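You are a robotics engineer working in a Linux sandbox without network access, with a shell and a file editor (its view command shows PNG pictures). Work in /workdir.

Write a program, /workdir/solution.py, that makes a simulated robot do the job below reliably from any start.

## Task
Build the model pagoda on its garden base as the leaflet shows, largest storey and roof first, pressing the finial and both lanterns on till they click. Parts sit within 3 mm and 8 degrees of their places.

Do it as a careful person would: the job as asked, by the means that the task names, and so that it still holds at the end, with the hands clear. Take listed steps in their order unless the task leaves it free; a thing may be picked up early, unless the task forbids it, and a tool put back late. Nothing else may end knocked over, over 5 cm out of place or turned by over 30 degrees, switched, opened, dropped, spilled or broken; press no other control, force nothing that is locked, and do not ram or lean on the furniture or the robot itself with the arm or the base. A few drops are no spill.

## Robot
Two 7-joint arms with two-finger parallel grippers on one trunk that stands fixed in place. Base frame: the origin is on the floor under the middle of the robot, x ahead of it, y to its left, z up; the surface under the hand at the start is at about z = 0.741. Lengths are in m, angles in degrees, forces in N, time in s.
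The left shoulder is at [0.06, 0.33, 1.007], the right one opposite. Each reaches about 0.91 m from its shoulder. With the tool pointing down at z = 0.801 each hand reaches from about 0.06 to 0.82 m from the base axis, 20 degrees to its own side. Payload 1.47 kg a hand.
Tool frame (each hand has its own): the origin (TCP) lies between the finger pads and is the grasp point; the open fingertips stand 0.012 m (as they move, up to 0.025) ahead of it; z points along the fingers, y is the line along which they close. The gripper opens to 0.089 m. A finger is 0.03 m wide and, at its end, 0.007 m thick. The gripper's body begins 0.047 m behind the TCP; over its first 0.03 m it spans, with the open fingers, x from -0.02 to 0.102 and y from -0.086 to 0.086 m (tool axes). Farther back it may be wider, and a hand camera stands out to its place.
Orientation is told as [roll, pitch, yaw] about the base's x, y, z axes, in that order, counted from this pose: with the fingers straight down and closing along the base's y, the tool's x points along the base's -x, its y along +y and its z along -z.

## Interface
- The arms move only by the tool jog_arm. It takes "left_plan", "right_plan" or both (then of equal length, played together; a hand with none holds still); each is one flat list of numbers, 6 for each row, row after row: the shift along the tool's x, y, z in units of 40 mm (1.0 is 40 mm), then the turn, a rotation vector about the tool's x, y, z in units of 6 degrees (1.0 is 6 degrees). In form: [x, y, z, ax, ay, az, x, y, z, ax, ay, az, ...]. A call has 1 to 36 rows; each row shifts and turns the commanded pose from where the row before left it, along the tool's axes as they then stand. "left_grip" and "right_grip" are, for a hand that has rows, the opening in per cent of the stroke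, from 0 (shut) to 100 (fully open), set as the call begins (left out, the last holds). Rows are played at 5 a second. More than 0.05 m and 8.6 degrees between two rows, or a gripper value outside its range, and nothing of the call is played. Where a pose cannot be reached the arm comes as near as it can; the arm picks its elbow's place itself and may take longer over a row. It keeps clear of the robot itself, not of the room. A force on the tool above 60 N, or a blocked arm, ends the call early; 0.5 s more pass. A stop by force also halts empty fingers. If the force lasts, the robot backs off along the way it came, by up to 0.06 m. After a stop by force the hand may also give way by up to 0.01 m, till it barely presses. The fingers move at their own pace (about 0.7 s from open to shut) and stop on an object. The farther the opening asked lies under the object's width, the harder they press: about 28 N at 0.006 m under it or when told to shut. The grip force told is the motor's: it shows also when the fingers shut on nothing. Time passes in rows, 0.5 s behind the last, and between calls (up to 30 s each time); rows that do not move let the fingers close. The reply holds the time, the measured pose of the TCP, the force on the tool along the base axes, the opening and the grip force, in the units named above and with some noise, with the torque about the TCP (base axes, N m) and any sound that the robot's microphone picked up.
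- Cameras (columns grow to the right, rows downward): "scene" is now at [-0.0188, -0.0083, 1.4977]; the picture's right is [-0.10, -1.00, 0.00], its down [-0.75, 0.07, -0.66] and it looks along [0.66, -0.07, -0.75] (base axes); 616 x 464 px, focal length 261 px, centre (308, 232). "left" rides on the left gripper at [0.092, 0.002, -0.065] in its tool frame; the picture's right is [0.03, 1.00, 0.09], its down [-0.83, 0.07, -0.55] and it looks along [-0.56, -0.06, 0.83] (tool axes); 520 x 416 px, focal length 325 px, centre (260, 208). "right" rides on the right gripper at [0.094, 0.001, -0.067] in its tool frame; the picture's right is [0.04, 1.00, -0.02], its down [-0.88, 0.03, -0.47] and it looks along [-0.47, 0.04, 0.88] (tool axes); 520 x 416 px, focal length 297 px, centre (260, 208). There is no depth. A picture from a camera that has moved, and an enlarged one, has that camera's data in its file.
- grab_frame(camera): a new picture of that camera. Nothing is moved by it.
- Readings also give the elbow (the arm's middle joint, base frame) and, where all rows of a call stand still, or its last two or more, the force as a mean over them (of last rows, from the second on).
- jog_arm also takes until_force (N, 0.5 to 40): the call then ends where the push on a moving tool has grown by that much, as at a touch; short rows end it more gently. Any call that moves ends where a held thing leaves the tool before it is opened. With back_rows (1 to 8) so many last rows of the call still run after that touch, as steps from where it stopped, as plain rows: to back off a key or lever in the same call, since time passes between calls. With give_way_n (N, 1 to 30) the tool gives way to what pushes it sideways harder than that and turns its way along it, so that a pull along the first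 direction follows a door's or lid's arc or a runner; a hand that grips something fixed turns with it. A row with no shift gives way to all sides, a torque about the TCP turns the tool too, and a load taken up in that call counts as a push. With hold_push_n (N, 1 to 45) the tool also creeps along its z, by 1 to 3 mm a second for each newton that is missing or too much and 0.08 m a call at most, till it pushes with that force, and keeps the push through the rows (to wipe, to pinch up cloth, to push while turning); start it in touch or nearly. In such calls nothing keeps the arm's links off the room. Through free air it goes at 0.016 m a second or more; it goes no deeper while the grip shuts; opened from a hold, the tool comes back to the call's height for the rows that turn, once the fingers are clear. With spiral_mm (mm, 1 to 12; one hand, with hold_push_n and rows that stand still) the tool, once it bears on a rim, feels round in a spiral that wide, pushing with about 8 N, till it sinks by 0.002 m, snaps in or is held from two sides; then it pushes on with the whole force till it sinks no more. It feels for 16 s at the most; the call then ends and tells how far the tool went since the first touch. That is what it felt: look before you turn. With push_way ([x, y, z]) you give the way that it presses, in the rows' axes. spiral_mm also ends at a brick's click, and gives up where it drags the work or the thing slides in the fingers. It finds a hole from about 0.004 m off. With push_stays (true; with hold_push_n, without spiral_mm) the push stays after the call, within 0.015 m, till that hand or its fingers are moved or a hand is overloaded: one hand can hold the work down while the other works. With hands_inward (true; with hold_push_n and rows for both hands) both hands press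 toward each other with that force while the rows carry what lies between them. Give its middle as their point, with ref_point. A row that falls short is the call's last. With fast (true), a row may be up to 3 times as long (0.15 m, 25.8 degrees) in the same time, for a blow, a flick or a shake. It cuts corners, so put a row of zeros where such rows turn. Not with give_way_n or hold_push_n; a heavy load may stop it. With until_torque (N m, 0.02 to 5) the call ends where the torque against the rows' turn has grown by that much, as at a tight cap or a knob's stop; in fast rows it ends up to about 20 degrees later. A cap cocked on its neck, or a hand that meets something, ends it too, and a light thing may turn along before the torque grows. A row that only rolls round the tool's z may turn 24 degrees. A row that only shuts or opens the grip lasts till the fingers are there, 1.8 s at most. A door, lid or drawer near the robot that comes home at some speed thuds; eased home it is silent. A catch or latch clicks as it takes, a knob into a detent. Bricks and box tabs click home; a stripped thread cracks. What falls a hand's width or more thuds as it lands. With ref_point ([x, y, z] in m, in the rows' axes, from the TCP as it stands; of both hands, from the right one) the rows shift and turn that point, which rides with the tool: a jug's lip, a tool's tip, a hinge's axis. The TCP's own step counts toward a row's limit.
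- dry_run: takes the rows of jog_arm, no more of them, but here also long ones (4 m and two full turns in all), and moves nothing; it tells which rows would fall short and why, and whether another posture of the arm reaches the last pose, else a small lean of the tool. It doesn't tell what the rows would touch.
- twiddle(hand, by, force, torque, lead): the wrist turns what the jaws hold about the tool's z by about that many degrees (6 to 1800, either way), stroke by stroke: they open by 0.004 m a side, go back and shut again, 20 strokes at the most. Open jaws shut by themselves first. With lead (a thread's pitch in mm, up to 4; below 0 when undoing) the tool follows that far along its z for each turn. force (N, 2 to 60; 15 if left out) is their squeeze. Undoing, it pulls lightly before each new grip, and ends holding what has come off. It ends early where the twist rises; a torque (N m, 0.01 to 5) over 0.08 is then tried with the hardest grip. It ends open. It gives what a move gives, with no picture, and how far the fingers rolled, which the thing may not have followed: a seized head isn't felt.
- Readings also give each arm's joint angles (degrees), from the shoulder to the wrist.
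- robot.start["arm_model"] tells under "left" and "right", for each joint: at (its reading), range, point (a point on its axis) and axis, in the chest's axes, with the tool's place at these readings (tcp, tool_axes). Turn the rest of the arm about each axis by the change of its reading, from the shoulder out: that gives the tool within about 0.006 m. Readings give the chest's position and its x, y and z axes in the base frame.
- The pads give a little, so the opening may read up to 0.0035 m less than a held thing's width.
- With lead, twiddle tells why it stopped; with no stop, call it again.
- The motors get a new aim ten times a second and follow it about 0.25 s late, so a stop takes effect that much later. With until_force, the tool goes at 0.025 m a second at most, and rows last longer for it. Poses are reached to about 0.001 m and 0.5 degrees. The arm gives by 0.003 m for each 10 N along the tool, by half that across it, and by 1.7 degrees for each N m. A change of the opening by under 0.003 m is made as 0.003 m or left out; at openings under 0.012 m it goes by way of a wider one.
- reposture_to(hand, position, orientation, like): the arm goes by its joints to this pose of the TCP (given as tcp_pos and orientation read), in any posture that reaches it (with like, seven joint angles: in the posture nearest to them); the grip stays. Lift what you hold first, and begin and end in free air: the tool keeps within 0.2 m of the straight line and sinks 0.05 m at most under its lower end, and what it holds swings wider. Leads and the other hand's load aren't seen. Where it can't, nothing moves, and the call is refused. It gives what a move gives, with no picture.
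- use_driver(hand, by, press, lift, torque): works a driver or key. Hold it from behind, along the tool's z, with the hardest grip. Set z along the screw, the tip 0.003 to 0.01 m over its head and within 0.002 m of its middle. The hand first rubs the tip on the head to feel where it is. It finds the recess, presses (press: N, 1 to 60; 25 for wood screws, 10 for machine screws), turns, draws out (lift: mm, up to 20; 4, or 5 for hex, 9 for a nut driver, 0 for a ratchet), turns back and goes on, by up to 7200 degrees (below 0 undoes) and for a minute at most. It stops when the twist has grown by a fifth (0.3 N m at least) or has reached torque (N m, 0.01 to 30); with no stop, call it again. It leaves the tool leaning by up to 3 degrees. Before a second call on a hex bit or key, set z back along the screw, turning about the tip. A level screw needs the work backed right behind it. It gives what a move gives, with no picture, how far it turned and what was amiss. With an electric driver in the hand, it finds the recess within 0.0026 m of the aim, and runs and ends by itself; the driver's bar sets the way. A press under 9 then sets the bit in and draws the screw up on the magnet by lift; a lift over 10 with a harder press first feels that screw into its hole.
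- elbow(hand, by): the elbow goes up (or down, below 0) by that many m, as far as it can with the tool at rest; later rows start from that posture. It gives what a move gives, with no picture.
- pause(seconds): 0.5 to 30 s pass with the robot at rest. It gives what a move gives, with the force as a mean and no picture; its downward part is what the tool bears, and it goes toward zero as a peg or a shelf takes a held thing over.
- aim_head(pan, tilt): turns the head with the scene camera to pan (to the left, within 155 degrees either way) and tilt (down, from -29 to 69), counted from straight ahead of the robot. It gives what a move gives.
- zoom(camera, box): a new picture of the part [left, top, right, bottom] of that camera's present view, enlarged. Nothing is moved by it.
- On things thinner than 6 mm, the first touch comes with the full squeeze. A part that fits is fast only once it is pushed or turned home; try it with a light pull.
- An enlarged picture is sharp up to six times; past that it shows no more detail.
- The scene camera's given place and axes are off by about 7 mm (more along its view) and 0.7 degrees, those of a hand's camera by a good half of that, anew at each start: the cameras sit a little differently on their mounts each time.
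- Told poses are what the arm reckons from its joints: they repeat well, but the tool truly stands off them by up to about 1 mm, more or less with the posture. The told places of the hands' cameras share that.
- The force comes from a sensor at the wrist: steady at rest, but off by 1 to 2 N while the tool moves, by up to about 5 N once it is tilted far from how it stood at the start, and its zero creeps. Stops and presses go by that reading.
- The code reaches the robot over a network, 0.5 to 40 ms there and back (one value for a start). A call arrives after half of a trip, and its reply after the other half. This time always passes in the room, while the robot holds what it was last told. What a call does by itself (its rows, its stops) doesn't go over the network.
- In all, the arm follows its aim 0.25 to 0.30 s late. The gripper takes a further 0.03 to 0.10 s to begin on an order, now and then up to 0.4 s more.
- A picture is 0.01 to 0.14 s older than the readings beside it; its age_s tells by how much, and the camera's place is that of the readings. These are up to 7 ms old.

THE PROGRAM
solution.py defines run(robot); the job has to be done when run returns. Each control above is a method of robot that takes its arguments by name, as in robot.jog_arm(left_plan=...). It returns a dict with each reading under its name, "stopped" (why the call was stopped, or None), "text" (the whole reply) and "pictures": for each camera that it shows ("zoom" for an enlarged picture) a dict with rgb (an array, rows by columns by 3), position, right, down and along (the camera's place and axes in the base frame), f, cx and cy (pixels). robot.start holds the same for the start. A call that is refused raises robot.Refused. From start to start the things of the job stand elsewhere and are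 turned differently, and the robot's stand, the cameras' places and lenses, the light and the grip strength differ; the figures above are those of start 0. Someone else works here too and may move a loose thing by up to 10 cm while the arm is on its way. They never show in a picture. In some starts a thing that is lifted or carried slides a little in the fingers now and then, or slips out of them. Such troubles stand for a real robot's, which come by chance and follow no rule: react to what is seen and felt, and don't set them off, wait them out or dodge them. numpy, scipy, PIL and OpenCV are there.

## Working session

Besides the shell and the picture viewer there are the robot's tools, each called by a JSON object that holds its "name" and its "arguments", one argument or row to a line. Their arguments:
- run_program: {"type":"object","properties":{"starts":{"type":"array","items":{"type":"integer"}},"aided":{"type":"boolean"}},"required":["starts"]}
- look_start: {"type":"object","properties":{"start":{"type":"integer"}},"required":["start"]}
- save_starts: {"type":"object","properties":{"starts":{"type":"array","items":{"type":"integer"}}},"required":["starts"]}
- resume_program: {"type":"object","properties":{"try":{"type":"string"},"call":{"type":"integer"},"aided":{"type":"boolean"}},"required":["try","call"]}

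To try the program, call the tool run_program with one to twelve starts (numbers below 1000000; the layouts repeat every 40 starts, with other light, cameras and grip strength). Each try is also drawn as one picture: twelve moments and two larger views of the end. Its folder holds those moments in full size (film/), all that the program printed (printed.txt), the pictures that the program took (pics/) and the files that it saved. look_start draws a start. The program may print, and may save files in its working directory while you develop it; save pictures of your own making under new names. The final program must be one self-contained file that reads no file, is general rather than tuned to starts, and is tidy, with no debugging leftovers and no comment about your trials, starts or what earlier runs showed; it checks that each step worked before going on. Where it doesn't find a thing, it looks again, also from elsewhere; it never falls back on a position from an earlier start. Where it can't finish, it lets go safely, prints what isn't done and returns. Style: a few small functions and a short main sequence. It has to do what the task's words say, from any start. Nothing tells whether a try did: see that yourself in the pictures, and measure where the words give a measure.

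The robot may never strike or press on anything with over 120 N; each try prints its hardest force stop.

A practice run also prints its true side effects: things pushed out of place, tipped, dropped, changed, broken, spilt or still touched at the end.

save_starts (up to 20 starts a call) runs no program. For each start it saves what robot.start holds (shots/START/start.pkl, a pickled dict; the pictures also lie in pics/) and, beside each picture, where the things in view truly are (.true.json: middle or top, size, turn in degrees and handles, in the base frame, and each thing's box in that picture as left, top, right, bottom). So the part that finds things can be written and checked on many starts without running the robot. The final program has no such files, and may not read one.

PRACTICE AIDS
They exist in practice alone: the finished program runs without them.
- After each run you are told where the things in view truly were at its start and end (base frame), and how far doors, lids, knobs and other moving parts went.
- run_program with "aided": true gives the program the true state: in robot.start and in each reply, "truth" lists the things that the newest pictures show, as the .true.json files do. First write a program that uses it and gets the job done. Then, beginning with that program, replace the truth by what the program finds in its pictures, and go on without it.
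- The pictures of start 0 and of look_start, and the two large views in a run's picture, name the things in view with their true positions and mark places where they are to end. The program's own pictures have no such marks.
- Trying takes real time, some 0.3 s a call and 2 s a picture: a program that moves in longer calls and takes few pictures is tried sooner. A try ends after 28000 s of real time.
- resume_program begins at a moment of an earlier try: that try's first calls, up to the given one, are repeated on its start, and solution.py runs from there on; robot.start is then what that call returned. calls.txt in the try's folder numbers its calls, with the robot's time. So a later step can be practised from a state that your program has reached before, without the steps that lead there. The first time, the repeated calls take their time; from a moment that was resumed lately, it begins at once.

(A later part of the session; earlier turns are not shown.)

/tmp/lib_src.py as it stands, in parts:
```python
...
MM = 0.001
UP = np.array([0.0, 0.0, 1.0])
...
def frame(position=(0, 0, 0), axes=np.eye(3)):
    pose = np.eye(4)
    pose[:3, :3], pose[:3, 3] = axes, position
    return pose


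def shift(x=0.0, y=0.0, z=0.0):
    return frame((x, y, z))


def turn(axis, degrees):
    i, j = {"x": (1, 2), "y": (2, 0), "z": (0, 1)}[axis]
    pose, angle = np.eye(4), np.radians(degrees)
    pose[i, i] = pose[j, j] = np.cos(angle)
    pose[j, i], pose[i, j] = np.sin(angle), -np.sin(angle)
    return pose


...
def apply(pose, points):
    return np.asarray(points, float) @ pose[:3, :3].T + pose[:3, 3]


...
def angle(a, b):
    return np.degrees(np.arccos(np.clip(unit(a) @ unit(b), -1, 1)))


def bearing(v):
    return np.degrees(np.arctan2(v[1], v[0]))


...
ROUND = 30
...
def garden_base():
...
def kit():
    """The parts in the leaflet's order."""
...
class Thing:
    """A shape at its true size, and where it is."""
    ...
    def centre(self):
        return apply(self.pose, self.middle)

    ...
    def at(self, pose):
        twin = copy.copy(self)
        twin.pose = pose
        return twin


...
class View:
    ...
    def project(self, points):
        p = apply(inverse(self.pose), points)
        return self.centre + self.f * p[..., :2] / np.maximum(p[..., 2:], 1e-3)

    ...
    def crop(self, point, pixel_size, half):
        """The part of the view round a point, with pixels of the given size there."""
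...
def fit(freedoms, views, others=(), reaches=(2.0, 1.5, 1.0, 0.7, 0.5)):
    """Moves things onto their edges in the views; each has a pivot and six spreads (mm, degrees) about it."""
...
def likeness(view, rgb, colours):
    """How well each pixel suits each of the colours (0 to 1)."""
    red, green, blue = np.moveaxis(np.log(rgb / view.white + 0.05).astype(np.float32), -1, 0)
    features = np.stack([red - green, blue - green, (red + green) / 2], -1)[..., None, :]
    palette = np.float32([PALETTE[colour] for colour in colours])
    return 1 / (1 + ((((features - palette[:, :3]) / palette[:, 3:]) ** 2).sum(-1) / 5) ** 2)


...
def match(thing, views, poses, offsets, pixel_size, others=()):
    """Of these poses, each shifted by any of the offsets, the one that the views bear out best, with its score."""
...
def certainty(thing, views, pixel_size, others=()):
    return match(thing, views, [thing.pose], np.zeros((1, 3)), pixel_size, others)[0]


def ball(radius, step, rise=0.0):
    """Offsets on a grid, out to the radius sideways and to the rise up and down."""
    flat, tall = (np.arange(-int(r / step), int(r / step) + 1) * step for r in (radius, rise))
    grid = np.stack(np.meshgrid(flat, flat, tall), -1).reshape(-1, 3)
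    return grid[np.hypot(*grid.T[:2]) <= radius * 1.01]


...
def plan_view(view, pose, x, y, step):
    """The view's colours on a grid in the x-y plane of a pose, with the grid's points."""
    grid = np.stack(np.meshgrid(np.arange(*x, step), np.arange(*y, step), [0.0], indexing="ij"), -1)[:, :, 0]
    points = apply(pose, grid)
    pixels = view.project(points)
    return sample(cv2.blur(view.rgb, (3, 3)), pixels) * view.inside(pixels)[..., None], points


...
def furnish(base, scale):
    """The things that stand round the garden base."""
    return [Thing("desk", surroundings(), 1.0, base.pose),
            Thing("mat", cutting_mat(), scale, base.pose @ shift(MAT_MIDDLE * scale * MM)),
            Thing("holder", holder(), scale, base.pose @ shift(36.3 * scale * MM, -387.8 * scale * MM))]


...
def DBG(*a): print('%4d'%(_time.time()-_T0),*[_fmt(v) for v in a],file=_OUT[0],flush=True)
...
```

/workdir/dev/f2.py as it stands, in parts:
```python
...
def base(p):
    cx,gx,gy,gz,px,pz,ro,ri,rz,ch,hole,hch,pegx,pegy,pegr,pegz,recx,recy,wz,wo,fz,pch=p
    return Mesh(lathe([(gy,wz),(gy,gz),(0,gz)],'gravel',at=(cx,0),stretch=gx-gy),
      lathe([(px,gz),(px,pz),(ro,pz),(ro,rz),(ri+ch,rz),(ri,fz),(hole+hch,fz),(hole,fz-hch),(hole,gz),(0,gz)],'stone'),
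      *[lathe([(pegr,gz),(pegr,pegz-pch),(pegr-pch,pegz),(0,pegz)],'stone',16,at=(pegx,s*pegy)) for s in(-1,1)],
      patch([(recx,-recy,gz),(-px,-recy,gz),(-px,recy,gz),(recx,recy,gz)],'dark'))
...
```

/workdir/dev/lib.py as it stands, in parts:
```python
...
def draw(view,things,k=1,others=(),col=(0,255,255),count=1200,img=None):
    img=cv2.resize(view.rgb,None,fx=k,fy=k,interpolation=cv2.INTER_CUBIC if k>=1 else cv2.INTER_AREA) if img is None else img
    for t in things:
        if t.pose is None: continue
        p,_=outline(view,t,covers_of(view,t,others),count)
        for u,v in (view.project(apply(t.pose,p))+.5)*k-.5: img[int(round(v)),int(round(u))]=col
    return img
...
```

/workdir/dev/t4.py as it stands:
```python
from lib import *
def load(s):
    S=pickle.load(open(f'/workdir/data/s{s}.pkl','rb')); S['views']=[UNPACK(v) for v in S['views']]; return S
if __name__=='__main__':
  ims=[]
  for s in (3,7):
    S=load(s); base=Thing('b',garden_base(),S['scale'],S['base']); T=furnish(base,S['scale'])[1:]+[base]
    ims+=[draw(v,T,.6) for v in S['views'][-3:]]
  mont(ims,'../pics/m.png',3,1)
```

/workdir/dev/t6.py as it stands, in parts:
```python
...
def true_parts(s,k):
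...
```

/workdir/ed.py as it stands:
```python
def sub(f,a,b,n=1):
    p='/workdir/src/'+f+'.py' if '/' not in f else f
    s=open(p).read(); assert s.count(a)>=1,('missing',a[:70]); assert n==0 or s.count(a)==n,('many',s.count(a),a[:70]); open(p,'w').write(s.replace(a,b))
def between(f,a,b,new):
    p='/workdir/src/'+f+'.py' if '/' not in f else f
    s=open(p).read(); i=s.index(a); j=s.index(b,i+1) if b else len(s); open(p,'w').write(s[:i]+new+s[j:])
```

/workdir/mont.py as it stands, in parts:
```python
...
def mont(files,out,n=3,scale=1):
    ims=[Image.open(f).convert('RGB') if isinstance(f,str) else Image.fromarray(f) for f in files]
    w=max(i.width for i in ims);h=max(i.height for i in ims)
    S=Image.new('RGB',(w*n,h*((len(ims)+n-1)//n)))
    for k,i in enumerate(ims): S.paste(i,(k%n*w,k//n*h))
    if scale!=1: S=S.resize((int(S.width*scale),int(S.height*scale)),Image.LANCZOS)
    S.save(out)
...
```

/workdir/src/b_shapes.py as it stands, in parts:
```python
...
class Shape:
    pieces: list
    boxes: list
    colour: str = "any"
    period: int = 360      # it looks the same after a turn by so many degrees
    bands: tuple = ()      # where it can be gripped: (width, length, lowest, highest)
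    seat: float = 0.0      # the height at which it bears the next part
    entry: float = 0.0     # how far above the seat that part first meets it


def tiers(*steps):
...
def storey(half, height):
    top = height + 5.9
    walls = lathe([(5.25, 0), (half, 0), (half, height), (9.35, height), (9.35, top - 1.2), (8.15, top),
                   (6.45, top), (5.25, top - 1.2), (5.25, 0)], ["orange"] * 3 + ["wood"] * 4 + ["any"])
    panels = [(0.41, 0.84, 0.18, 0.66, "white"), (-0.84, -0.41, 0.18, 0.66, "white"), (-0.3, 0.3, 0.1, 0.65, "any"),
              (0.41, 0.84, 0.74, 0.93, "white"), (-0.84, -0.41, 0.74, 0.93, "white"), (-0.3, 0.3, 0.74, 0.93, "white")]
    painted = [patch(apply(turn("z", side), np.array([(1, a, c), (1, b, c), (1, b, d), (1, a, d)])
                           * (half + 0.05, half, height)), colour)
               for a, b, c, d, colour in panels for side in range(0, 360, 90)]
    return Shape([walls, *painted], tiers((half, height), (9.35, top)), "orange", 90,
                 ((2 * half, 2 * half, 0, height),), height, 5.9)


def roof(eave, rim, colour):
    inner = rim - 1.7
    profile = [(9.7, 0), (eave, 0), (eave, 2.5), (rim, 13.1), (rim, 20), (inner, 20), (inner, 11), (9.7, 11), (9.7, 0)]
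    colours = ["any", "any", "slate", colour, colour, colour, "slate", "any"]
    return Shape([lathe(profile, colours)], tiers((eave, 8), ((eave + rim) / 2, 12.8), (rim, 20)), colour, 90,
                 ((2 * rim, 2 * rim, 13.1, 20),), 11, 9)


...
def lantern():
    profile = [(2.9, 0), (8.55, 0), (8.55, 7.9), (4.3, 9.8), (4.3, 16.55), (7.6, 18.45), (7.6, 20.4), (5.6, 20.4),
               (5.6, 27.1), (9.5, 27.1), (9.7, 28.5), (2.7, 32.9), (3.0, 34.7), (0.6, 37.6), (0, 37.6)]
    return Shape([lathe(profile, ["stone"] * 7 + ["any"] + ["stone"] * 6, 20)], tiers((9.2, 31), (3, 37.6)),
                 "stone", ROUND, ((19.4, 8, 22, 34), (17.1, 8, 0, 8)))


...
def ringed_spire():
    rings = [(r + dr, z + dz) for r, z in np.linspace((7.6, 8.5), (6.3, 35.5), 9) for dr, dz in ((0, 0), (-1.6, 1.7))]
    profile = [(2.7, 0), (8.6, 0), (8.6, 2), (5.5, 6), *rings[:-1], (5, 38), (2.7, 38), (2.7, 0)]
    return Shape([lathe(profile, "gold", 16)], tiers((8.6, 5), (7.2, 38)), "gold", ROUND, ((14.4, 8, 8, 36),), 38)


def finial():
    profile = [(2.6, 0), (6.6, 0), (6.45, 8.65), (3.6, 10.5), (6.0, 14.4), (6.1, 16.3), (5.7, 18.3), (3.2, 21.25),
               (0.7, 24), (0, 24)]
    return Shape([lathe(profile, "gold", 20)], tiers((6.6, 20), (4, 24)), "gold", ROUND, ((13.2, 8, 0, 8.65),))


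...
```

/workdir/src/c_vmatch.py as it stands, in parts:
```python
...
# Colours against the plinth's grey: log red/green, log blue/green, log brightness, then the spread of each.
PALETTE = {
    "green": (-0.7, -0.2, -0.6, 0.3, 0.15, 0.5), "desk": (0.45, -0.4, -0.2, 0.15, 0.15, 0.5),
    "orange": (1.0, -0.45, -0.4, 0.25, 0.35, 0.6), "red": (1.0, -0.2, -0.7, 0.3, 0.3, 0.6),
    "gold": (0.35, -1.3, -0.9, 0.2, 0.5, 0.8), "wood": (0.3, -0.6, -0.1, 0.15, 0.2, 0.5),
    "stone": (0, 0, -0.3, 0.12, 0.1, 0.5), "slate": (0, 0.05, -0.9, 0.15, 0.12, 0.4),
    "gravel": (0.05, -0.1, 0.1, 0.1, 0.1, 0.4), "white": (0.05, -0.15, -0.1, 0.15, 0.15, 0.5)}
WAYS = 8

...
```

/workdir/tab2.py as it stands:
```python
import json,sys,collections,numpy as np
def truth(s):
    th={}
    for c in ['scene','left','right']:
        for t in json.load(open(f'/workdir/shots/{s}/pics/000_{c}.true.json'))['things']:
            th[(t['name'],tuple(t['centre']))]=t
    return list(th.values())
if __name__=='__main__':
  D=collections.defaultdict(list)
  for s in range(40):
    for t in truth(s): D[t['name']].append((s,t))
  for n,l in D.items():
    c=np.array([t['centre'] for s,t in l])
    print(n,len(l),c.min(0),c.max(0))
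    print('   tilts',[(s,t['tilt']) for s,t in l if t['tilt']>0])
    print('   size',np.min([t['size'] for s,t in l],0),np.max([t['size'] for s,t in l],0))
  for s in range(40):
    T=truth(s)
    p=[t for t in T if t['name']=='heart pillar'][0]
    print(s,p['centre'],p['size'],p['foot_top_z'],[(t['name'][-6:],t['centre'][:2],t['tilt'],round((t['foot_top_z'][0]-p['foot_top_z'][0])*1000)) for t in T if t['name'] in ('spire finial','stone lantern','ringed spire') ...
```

View /workdir/pics/m.png

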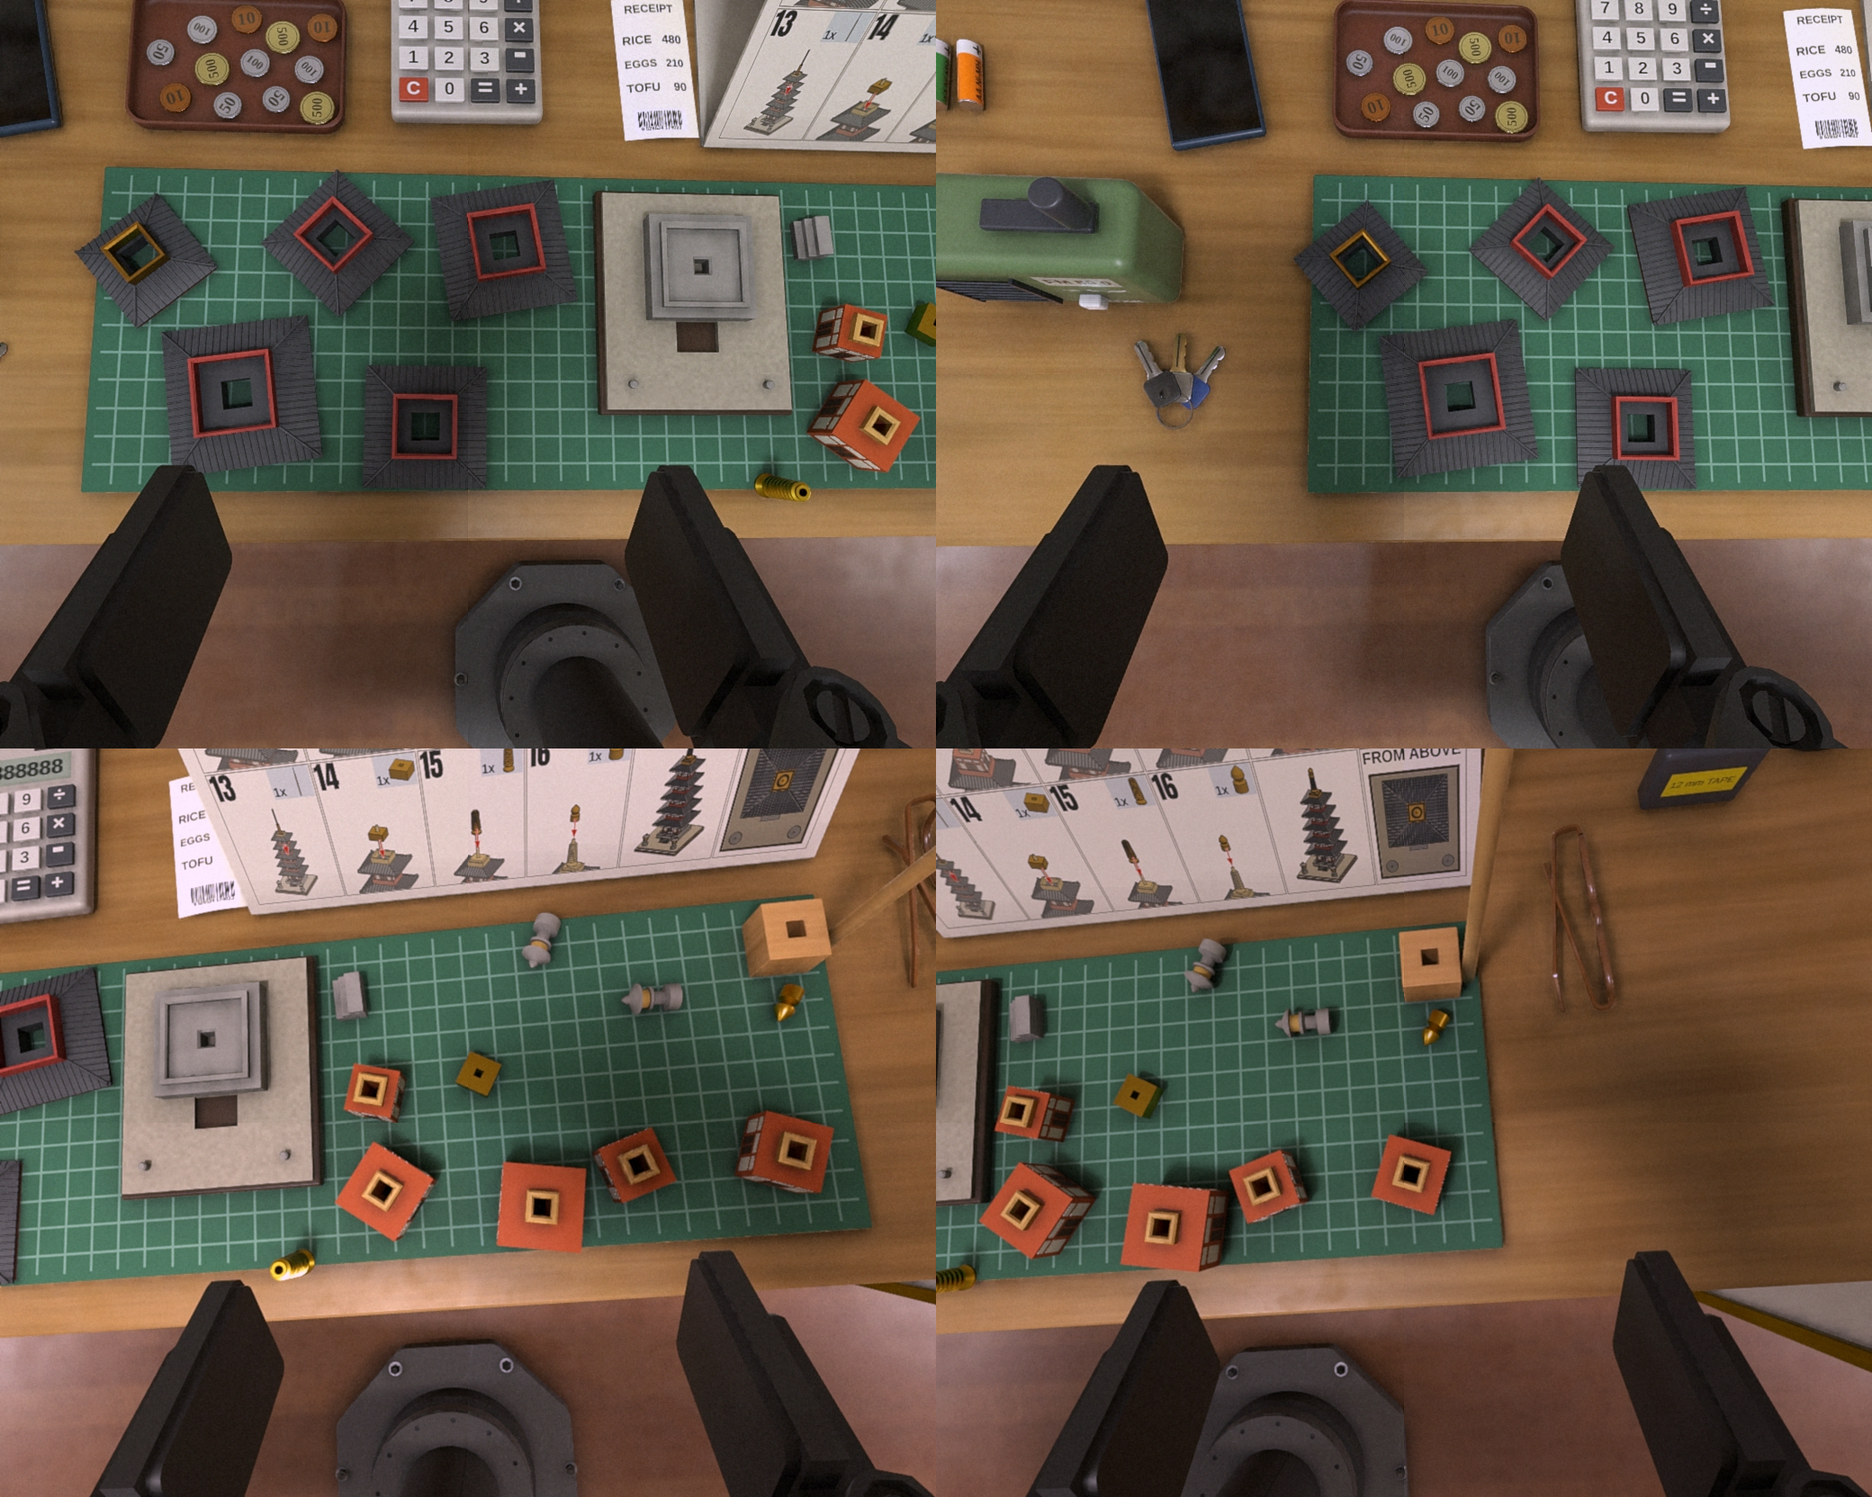

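```bash
cd /workdir && mkdir -p bak && cp -r src bak/src_0 && cat > /tmp/e.py <<'EOF'
import sys; sys.path.insert(0,'/workdir')
from ed import *
between('c_vmatch','PALETTE = {','WAYS = 8','''PALETTE = {
    "green": (-0.42, -0.12, -0.3, 0.13, 0.11, 0.4), "gravel": (0.02, -0.05, 0.2, 0.1, 0.1, 0.4),
    "orange": (0.68, -0.17, -0.27, 0.16, 0.27, 0.5), "red": (0.69, -0.08, -0.4, 0.18, 0.22, 0.5),
    "gold": (0.2, -1.1, -0.45, 0.18, 0.33, 0.6), "wood": (0.25, -0.4, 0, 0.12, 0.17, 0.45),
    "stone": (-0.02, 0, -0.05, 0.09, 0.1, 0.45), "slate": (-0.03, 0.05, -0.58, 0.1, 0.1, 0.3),
    "white": (0.08, -0.11, -0.3, 0.15, 0.12, 0.5)}
''')
sub('b_shapes','''    entry: float = 0.0     # how far above the seat that part first meets it
''','''    entry: float = 0.0     # how far above the seat that part first meets it
    leans: tuple = (0,)    # how far its axis leans in each way that it can rest
''')
sub('b_shapes','height, 5.9)','height, 5.9, (0, 90))')
sub('b_shapes','(rim, 20)), colour, 90,','(rim, 20)), "slate", 90,')
sub('b_shapes','(17.1, 8, 0, 8)))','(17.1, 8, 0, 8)), leans=(0, 87))')
sub('b_shapes','((14.4, 8, 8, 36),), 38)','((14.4, 8, 8, 36),), 38,\n                 leans=(0, 93))')
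sub('b_shapes','((13.2, 8, 0, 8.65),))','((13.2, 8, 0, 8.65),),\n                 leans=(0, 92))')
EOF
python3 /tmp/e.py; cat > src/g_survey.py <<'EOF'
# ---------------------------------------------------------------- finding the parts

def blanked(view, things):
    """The view with these things blacked out."""
    view = copy.copy(view)
    view.rgb = view.rgb.copy()
    for thing in things:
        cv2.fillConvexPoly(view.rgb, cv2.convexHull(np.int32(view.project(thing.points()).clip(-9999, 9999))), 0)
    return view


def hints(part, views, ground, count):
    """Spots on the ground above which a patch of the part's colour and size stands out."""
    total, seen, step = 0, 0.01, 2 * MM
    for view in views:
        rgb, points = plan_view(view, ground @ shift(z=min(part.middle[2], 12 * MM)), (-0.23, 0.12), (-0.64, 0.64), step)
        total, seen = total + likeness(view, rgb, [part.shape.colour])[..., 0] ** 2, seen + rgb.any(2)
    near, wide = (cv2.GaussianBlur(total / np.maximum(seen, 1), (0, 0), k * part.radius / step) for k in (0.35, 0.9))
    contrast, spots = near - wide, []
    while len(spots) < count and contrast.max() > 0.02:
        spot = points.reshape(-1, 3)[contrast.argmax()]
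        contrast[np.linalg.norm(points - spot, axis=2) < 0.9 * part.radius] = 0
        spots.append(np.r_[spot[:2], ground[2, 3]])
    return spots


def resting(part, spot, yaw, lean):
    """The pose of a part that rests with its centre over a spot."""
    pose = turn("z", yaw) @ turn("y", lean) @ frame(-part.middle)
    return frame(spot - UP * apply(pose, part.mesh.points)[:, 2].min()) @ pose


def settle(part, views, others, reaches):
    """Fits a loose part to the views, and levels it if it seems to rest on a level top."""
    def fit_with(spreads, reaches):
        fit([(part, part.pose @ frame(part.middle), spreads)], views, others, reaches)

    round_part = part.shape.period == ROUND
    fit_with((3, 3, 3, 6, 6, 0.01 if round_part else 6), reaches)
    axis = part.pose[:3, 2]
    lean = min(part.shape.leans, key=lambda lean: abs(lean - angle(axis, UP)))
    if round_part and lean:
        part.pose = frame(part.pose[:3, 3]) @ turn("z", bearing(axis)) @ turn("y", angle(axis, UP))


def guess(part, views, spot, others):
    """The likeliest pose of a part near a spot, with its score."""
    size, results = part.radius / 22, []
    for lean in part.shape.leans:
        yaws = range(0, 360, 12) if lean else range(0, part.shape.period, ROUND if part.shape.period == ROUND else 9)
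        poses = [resting(part, spot - UP * 3.5 * MM, yaw, lean) for yaw in yaws]
        offsets = ball(max(0.4 * part.radius, 12 * MM), size)
        offsets = np.concatenate([offsets + UP * rise * MM for rise in (-3.5, 0, 3.5)])
        results.append(match(part, views, poses, offsets, size, others))
    return results
EOF
cd dev && cat > t7.py <<'EOF'
from t6 import *
for s in (7,38,9,10,23,36,29,31,2,18,3):
    S=load(s); V=S['views'][-4:]; P=true_parts(s,S['scale']); base=Thing('b',garden_base(),S['scale'],S['base']); F=[base,furnish(base,S['scale'])[2]]
    t=time.time(); out=[]
    for n,p in sorted(P.items()):
        if n=='pillar': continue
        big=n[-1].isdigit()
        B=[blanked(v,F+([] if big else [q for q in P.values() if q.name[-1].isdigit()])) for v in V]
        H=hints(p,B,base.pose,10); d=np.linalg.norm((np.array(H)-p.centre())[:,:2],axis=1); out.append('%s %d/%d:%.0f'%(n[:3]+n[-1],d.argmin(),len(H),d.min()*1000))
    print(s,'%.1f'%(time.time()-t),' '.join(out))
EOF
python3 t7.py
```

```text
7 1.3 finl 4/10:7 lefn 1/10:2 rine 2/10:4 roo1 2/10:10 roo2 1/10:15 roo3 5/10:92 roo4 0/10:29 roo5 5/10:21 spik 0/10:1 star 0/10:2 sto1 0/10:8 sto2 1/10:10 sto3 4/10:123 sto4 7/10:13 sto5 3/10:75
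38 1.3 finl 1/10:4 lefn 1/10:2 rine 2/10:9 roo1 0/10:13 roo2 5/10:26 roo3 3/10:17 roo4 7/10:23 roo5 0/10:22 spik 0/10:1 star 0/10:1 sto1 0/10:4 sto2 1/10:3 sto3 3/10:4 sto4 8/10:8 sto5 6/10:4
9 1.3 finl 3/10:12 lefn 2/10:3 rine 1/10:1 roo1 1/10:7 roo2 6/10:32 roo3 4/10:12 roo4 5/10:25 roo5 0/10:25 spik 0/10:1 star 0/10:4 sto1 0/10:2 sto2 2/10:7 sto3 1/10:6 sto4 4/10:64 sto5 3/10:50
10 1.3 lefn 1/10:4 rign 3/10:11 rine 1/10:1 roo1 1/10:9 roo2 0/10:21 roo3 1/10:18 roo4 0/10:109 roo5 4/10:22 spik 0/10:1 star 0/10:2 sto1 2/10:7 sto2 0/10:142 sto3 9/10:12 sto4 0/10:77 sto5 7/10:69
23 1.3 lefn 2/10:2 rign 9/10:7 rine 1/10:1 roo1 0/10:14 roo2 1/10:17 roo3 1/10:22 roo4 0/10:118 roo5 1/10:21 spik 0/10:2 star 0/10:10 sto1 1/10:8 sto2 0/10:6 sto3 4/10:3 sto4 7/10:6 sto5 5/10:5
36 1.2 lefn 2/10:14 rign 6/10:14 roo1 0/10:13 roo2 2/10:3 roo3 4/10:21 roo4 8/10:24 roo5 1/10:23 spik 4/10:2 star 0/10:2 sto1 0/10:6 sto2 4/10:11 sto3 2/10:1 sto4 8/10:7 sto5 7/10:5
29 1.3 finl 3/10:5 lefn 5/10:4 rine 1/10:6 roo1 1/10:5 roo2 3/10:17 roo3 5/10:18 roo4 2/10:15 roo5 1/10:21 spik 0/10:1 star 2/10:1 sto1 0/10:3 sto2 1/10:6 sto3 3/10:2 sto4 9/10:9 sto5 7/10:2
31 1.3 lefn 1/10:4 rign 6/10:8 rine 1/10:2 roo1 1/10:12 roo2 0/10:12 roo3 3/10:27 roo4 1/10:25 roo5 7/10:20 spik 0/10:1 star 0/10:1 sto1 0/10:7 sto2 2/10:6 sto3 1/10:3 sto4 7/10:67 sto5 9/10:1
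2 1.3 finl 2/10:3 lefn 6/10:11 rine 1/10:1 roo1 1/10:6 roo2 0/10:8 roo3 2/10:20 roo4 8/10:24 roo5 1/10:24 spik 0/10:2 star 1/10:4 sto1 0/10:8 sto2 2/10:9 sto3 1/10:3 sto4 3/10:70 sto5 8/10:2
18 1.3 finl 3/10:2 lefn 1/10:5 rine 1/10:1 roo1 0/10:9 roo2 4/10:19 roo3 2/10:17 roo4 6/10:25 roo5 1/10:21 spik 0/10:1 star 0/10:3 sto1 1/10:11 sto2 0/10:10 sto3 3/10:0 sto4 8/10:8 sto5 8/10:6
3 1.3 finl 3/10:3 lefn 9/10:8 rine 1/10:1 roo1 4/10:15 roo2 0/10:27 roo3 4/10:39 roo4 5/10:93 roo5 3/10:160 spik 0/10:2 star 2/10:3 sto1 0/10:5 sto2 0/10:3 sto3 4/10:7 sto4 9/10:47 sto5 4/10:54
```

```bash
cd /workdir && cat > src/g_survey.py <<'EOF'
# ---------------------------------------------------------------- finding the parts

SURE = 0.4


def hint(part, views, ground, others, tried):
    """The spot on the ground over which the part's colour stands out most, leaving out what is known or tried."""
    total, seen, step = 0, 0, 2 * MM
    for view in map(copy.copy, views):
        view.rgb = view.rgb.copy()
        for other in others:
            cv2.fillConvexPoly(view.rgb, cv2.convexHull(np.int32(view.project(other.points()).clip(-9999, 9999))), 0)
        rgb, points = plan_view(view, ground @ shift(z=8 * MM), (-0.23, 0.11), (-0.64, 0.64), step)
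        total, seen = total + likeness(view, rgb, [part.shape.colour])[..., 0] ** 2, seen + rgb.any(2)
    near, wide = (cv2.GaussianBlur(total / (seen + 0.3), (0, 0), k * part.radius / step) for k in (0.3, 0.8))
    contrast = near - 0.8 * wide
    for spot in tried:
        contrast[np.linalg.norm((points - spot)[..., :2], axis=2) < part.radius] = 0
    return points.reshape(-1, 3)[contrast.argmax()] - UP * 8 * MM


def resting(part, spot, yaw, lean):
    """The pose of a part that rests with its centre over a spot."""
    pose = turn("z", yaw) @ turn("y", lean) @ frame(-part.middle)
    return frame(spot - UP * apply(pose, part.mesh.points)[:, 2].min()) @ pose


def settle(part, views, others, reaches):
    """Fits a loose part to the views and tells how well they bear it out."""
    spin = 0.01 if part.shape.period == ROUND else 6
    fit([(part, part.pose @ frame(part.middle), (3, 3, 3, 5, 5, spin))], views, others, reaches)
    return certainty(part, views, min(0.7 * MM, part.radius / 30), others)


def guess(part, views, spot, others):
    """The score and the pose at which the views best show a part near a spot."""
    size, results = part.radius / 22, []
    offsets = np.concatenate([ball(0.85 * part.radius, size) - UP * drop * MM for drop in (0, 3.5, 7)])
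    for lean in part.shape.leans:
        yaws = range(0, 360, 12) if lean else range(0, part.shape.period, ROUND if part.shape.period == ROUND else 9)
        results.append(match(part, views, [resting(part, spot, yaw, lean) for yaw in yaws], offsets, size, others))
    found = part.at(max(results, key=first)[1])
    return settle(found, views, others, (3, 2, 1.5, 1, 1)), found.pose


def search(parts, views, ground, things):
    """Looks for the parts whose place is not known, colour by colour."""
    for colour in ("slate", "orange", "stone", "gold"):
        tried = []
        while len(tried) < 8 and (wanted := [p for p in parts if p.pose is None and p.shape.colour == colour]):
            others = [thing for thing in things if thing.pose is not None]
            spot = hint(wanted[-1], views, ground, others, tried)
            guesses = [(*guess(part, views, spot, others), part) for part in wanted]
            score, pose, part = max(guesses, key=first)
            DBG('  seek', spot * 1000, part.name, score, pose, [g[0] for g in guesses])
            if score > SURE:
                part.pose = pose
            else:
                tried.append(spot)
EOF
cd dev && cat > t7.py <<'EOF'
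from t6 import *
for s in map(int,sys.argv[1:]):
    S=load(s); V=S['views'][-4:]; T=true_parts(s,S['scale']); base=Thing('b',garden_base(),S['scale'],S['base']); F=[base,furnish(base,S['scale'])[2]]
    P=[Thing(n,sh,S['scale']) for n,sh in kit().items()]
    print('start',s); search(P,V,base.pose,F+P)
    print([p.name for p in P if p.pose is None], ' '.join('%s:%.1f'%(n[:3]+n[-1],1000*min([np.linalg.norm(p.centre()-t.centre()) for p in P if p.pose is not None and p.name[-7:]==n[-7:]]+[9])) for n,t in sorted(T.items())))
    pickle.dump({p.name:p.pose for p in P},open(f'../data/p{s}.pkl','wb'))
    mont([draw(v,P,1,P+F) for v in V],f'../pics/sv{s}.png',2,.9)
EOF
export OMP_NUM_THREADS=1 OPENBLAS_NUM_THREADS=1; python3 t7.py 3 > /tmp/a.txt & python3 t7.py 7 > /tmp/b.txt; wait; cat /tmp/a.txt /tmp/b.txt
```

```text
start 3
   0   seek [592.73 737.33 755.75] roof 2 0.150 <573.7 771.3 752.2 y1.4 t2.6> [0.12 0.15 0.10 0.15 0.14]
   1   seek [596.15 239.02 755.83] roof 2 0.329 <620.1 270.7 753.8 y16.4 t2.3> [0.27 0.33 0.25 0.20 0.19]
   2   seek [653.43 248.98 755.85] roof 2 0.384 <618.7 271.9 757.3 y15.8 t0.8> [0.27 0.38 0.26 0.21 0.20]
   3   seek [441.98 329.60 755.76] roof 3 0.529 <481.5 315.3 757.9 y5.2 t1.2> [0.28 0.37 0.53 0.25 0.21]
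   4   seek [579.06 287.52 755.82] roof 2 0.316 <616.4 270.9 755.4 y17.2 t3.1> [0.28 0.32 0.20 0.21]
   4   seek [633.11 309.21 755.83] roof 2 0.382 <618.7 271.9 757.4 y15.8 t0.9> [0.27 0.38 0.20 0.16]
   5   seek [526.82 422.85 755.78] roof 1 0.451 <490.9 447.1 757.9 y11.5 t1.6> [0.45 0.27 0.25 0.21]
   5   seek [579.07 500.65 755.79] roof 5 0.360 <581.0 528.2 755.5 y46.1 t2.2> [0.09 0.19 0.36]
   6   seek [474.83 652.71 755.72] roof 5 0.078 <500.5 648.0 755.5 y29.6 t2.8> [0.05 0.07 0.08]
   6   seek [583.49 380.47 755.81] roof 4 0.371 <611.5 395.3 754.3 y53.0 t1.9> [0.18 0.37 0.22]
   7   seek [525.30 -86.02 755.86] storey 1 0.669 <507.6 -97.3 757.7 y-2.9 t0.8> [0.67 0.43 0.32 0.33 0.34]
   9   seek [504.29 0.27 755.84] storey 2 0.559 <514.9 3.1 758.1 y60.2 t0.3> [0.56 0.37 0.32 0.26]
  10   seek [562.52 -251.06 755.90] storey 3 0.589 <547.4 -253.8 757.5 y75.7 t0.7> [0.59 0.40 0.33]
  10   seek [524.56 -156.47 755.87] storey 4 0.565 <536.6 -157.8 757.4 y24.1 t1.0> [0.57 0.39]
  10   seek [579.26 14.08 755.86] storey 5 0.458 <581.1 15.5 757.0 y81.6 t0.8> [0.46]
  11   seek [540.54 697.73 755.74] stair 0.422 <547.9 711.9 755.8 y4.9 t12.5> [0.27 0.27 0.42]
  11   seek [536.62 735.53 755.73] left lantern 0.261 <560.1 730.8 765.1 y159.7 t89.3> [0.26 0.26]
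  11   seek [539.99 683.60 755.74] left lantern 0.216 <566.4 699.8 764.9 y-179.9 t87.6> [0.22 0.22]
  12   seek [648.81 41.40 755.88] left lantern 0.221 <650.7 33.3 754.7 y96.4 t82.6> [0.22 0.22]
  12   seek [705.65 -99.49 755.92] left lantern 0.412 <711.1 -101.6 764.9 y166.9 t84.4> [0.41 0.41]
  13   seek [612.83 737.40 755.76] right lantern 0.212 <585.5 746.7 765.4 y153.8 t91.4> [0.21]
  13   seek [654.22 -185.25 755.92] right lantern 0.412 <654.9 -190.7 764.3 y96.1 t83.1> [0.41]
  14   seek [594.65 -56.71 755.88] spire block 0.519 <596.9 -55.7 758.2 y67.2 t1.1> [0.52 0.21 0.28]
  14   seek [463.04 68.38 755.81] ringed spire 0.344 <464.4 62.8 757.5 y-0.0 t0.4> [0.34 0.30]
  15   seek [646.15 -262.50 755.93] finial 0.375 <661.2 -270.3 762.9 y-23.8 t91.5> [0.17 0.38]
  15   seek [659.12 -271.21 755.93] finial 0.374 <661.2 -270.3 762.9 y-23.1 t90.9> [0.16 0.37]
  16   seek [566.03 529.46 755.78] finial 0.179 <586.2 515.7 763.5 y142.0 t85.7> [0.14 0.18]
  16   seek [464.69 52.46 755.81] ringed spire 0.311 <464.4 63.2 756.6 y0.0 t2.5> [0.31 0.29]
  17   seek [599.64 534.96 755.79] finial 0.204 <600.7 530.7 762.7 y143.8 t88.8> [0.15 0.20]
  17   seek [588.46 545.86 755.78] finial 0.209 <598.5 529.0 761.2 y134.9 t80.2> [0.15 0.21]
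  18   seek [575.22 518.35 755.78] finial 0.182 <586.2 515.6 763.5 y142.1 t85.6> [0.16 0.18]
['roof 2', 'roof 4', 'roof 5', 'pillar', 'ringed spire', 'finial'] finl:9000.0 lefn:1.0 pilr:9000.0 rine:9000.0 roo1:1.4 roo2:9000.0 roo3:1.4 roo4:9000.0 roo5:9000.0 spik:2.3 star:680.3 sto1:1.6 sto2:1.6 sto3:1.0 sto4:0.9 sto5:1.3
start 7
   0   seek [709.86 365.73 750.16] roof 4 0.474 <729.9 391.1 743.4 y12.1 t2.8> [0.19 0.23 0.36 0.47 0.28]
   1   seek [765.42 511.84 750.07] roof 5 0.151 <782.6 529.0 750.0 y81.8 t2.3> [0.13 0.13 0.15 0.15]
   1   seek [631.44 80.97 750.33] roof 5 0.431 <656.0 87.1 748.3 y64.5 t2.4> [0.17 0.13 0.19 0.43]
   2   seek [549.48 289.99 750.24] roof 2 0.562 <566.4 268.7 752.1 y-6.2 t2.5> [0.48 0.56 0.36]
   2   seek [651.72 237.87 750.24] roof 1 0.514 <678.8 216.3 751.6 y2.1 t0.8> [0.51 0.26]
   2   seek [583.99 166.93 750.30] roof 3 0.557 <565.7 144.7 751.9 y80.8 t2.6> [0.56]
   3   seek [532.88 -230.29 750.52] storey 1 0.613 <516.4 -230.2 751.9 y12.8 t0.2> [0.61 0.40 0.31 0.27 0.38]
   4   seek [504.75 -153.87 750.49] storey 2 0.669 <521.1 -154.4 749.6 y68.4 t0.6> [0.67 0.46 0.34 0.28]
   5   seek [479.73 -294.35 750.57] storey 4 0.538 <493.5 -296.6 750.2 y41.9 t0.3> [0.37 0.54 0.42]
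   6   seek [595.07 -178.98 750.48] storey 5 0.531 <603.4 -183.8 749.8 y27.9 t0.0> [0.27 0.53]
   6   seek [777.94 338.34 750.16] storey 3 0.180 <794.9 341.2 741.5 y-2.6 t3.5> [0.18]
   6   seek [548.80 -386.01 750.60] storey 3 0.477 <557.3 -396.1 750.7 y74.6 t0.2> [0.48]
   7   seek [659.47 -202.07 750.48] stair 0.597 <658.2 -201.9 748.9 y-51.8 t0.5> [0.26 0.26 0.60]
   7   seek [666.13 -270.80 750.51] left lantern 0.548 <661.9 -271.8 749.4 y-0.0 t0.3> [0.55 0.55]
   8   seek [750.14 59.66 750.32] right lantern 0.290 <748.9 62.0 749.8 y-0.2 t83.8> [0.29]
   8   seek [388.93 -660.39 750.79] right lantern 0.221 <401.5 -665.4 759.8 y168.2 t86.5> [0.22]
   8   seek [744.90 -84.37 750.40] right lantern 0.227 <753.1 -95.2 758.6 y72.1 t86.8> [0.23]
   9   seek [736.95 -186.06 750.45] right lantern 0.224 <730.1 -170.4 757.2 y-12.0 t83.3> [0.22]
   9   seek [743.34 -104.31 750.41] right lantern 0.261 <758.3 -111.3 747.1 y0.0 t2.2> [0.26]
   9   seek [739.60 -152.16 750.43] right lantern 0.240 <767.0 -164.0 753.0 y2.2 t93.3> [0.24]
  10   seek [741.16 -132.23 750.42] right lantern 0.188 <745.1 -138.8 756.1 y59.8 t88.9> [0.19]
  10   seek [753.47 153.68 750.27] right lantern 0.270 <762.3 152.6 743.7 y-0.1 t4.7> [0.27]
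  11   seek [573.70 -221.45 750.51] spire block 0.705 <570.2 -217.3 749.6 y2.4 t4.3> [0.71 0.22 0.37]
  11   seek [577.68 -478.54 750.65] ringed spire 0.457 <579.6 -480.2 742.9 y0.0 t1.5> [0.46 0.31]
  11   seek [631.08 -462.65 750.63] finial 0.371 <648.1 -461.6 748.5 y23.9 t91.5> [0.37]
  11   seek [363.01 -658.36 750.79] finial 0.256 <358.9 -646.9 756.1 y107.9 t92.3> [0.26]
  12   seek [643.51 -457.61 750.62] finial 0.384 <646.6 -458.7 748.2 y-149.5 t89.6> [0.38]
  12   seek [413.24 -477.72 750.68] finial 0.192 <407.2 -481.9 753.6 y154.5 t90.2> [0.19]
  12   seek [408.67 -330.92 750.60] finial 0.237 <426.3 -338.5 753.8 y177.4 t77.1> [0.24]
  12   seek [658.49 -496.89 750.64] finial 0.110 <653.7 -486.8 743.1 y-0.0 t2.8> [0.11]
  13   seek [469.32 470.79 750.16] finial 0.259 <482.6 477.6 755.6 y177.9 t83.5> [0.26]
  13   seek [685.13 -412.71 750.59] finial 0.193 <687.2 -419.8 757.4 y-96.9 t91.4> [0.19]
['right lantern', 'pillar', 'finial'] finl:9000.0 lefn:1.6 pilr:9000.0 rine:1.4 roo1:1.5 roo2:2.1 roo3:2.0 roo4:5.0 roo5:2.8 spik:1.2 star:1.9 sto1:1.5 sto2:1.1 sto3:0.8 sto4:0.8 sto5:1.3
```

```bash
cd /workdir/dev && cat > t8.py <<'EOF'
from t6 import *
ims=[]
for s in (3,7):
    S=load(s); V=S['views'][-4:]; T=true_parts(s,S['scale'])
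    for n in ('roof 1','roof 2','roof 4','roof 5'):
        p=T[n]; sc=settle(p,V,[],(3,2,1.5,1,1)); DBG(n,sc,p.pose)
        c=V[0].crop(p.centre(),.6*MM,110); ims.append(draw(c,[p],2,count=500))
mont(ims,'../pics/m.png',4,1)
EOF
python3 t8.py
```

```text
   0 roof 1 0.445 <490.5 447.2 757.7 y103.3 t2.9>
   0 roof 2 0.400 <618.7 272.0 757.3 y105.8 t0.9>
   0 roof 4 0.422 <609.1 394.1 757.5 y-37.1 t1.6>
   0 roof 5 0.388 <580.1 528.2 756.8 y-44.1 t2.0>
   0 roof 1 0.512 <678.8 216.3 751.6 y-87.9 t0.8>
   0 roof 2 0.555 <566.5 268.6 751.9 y83.8 t2.4>
   0 roof 4 0.477 <729.1 390.4 746.5 y12.3 t5.4>
   0 roof 5 0.450 <655.5 87.5 748.8 y-114.9 t2.6>
```

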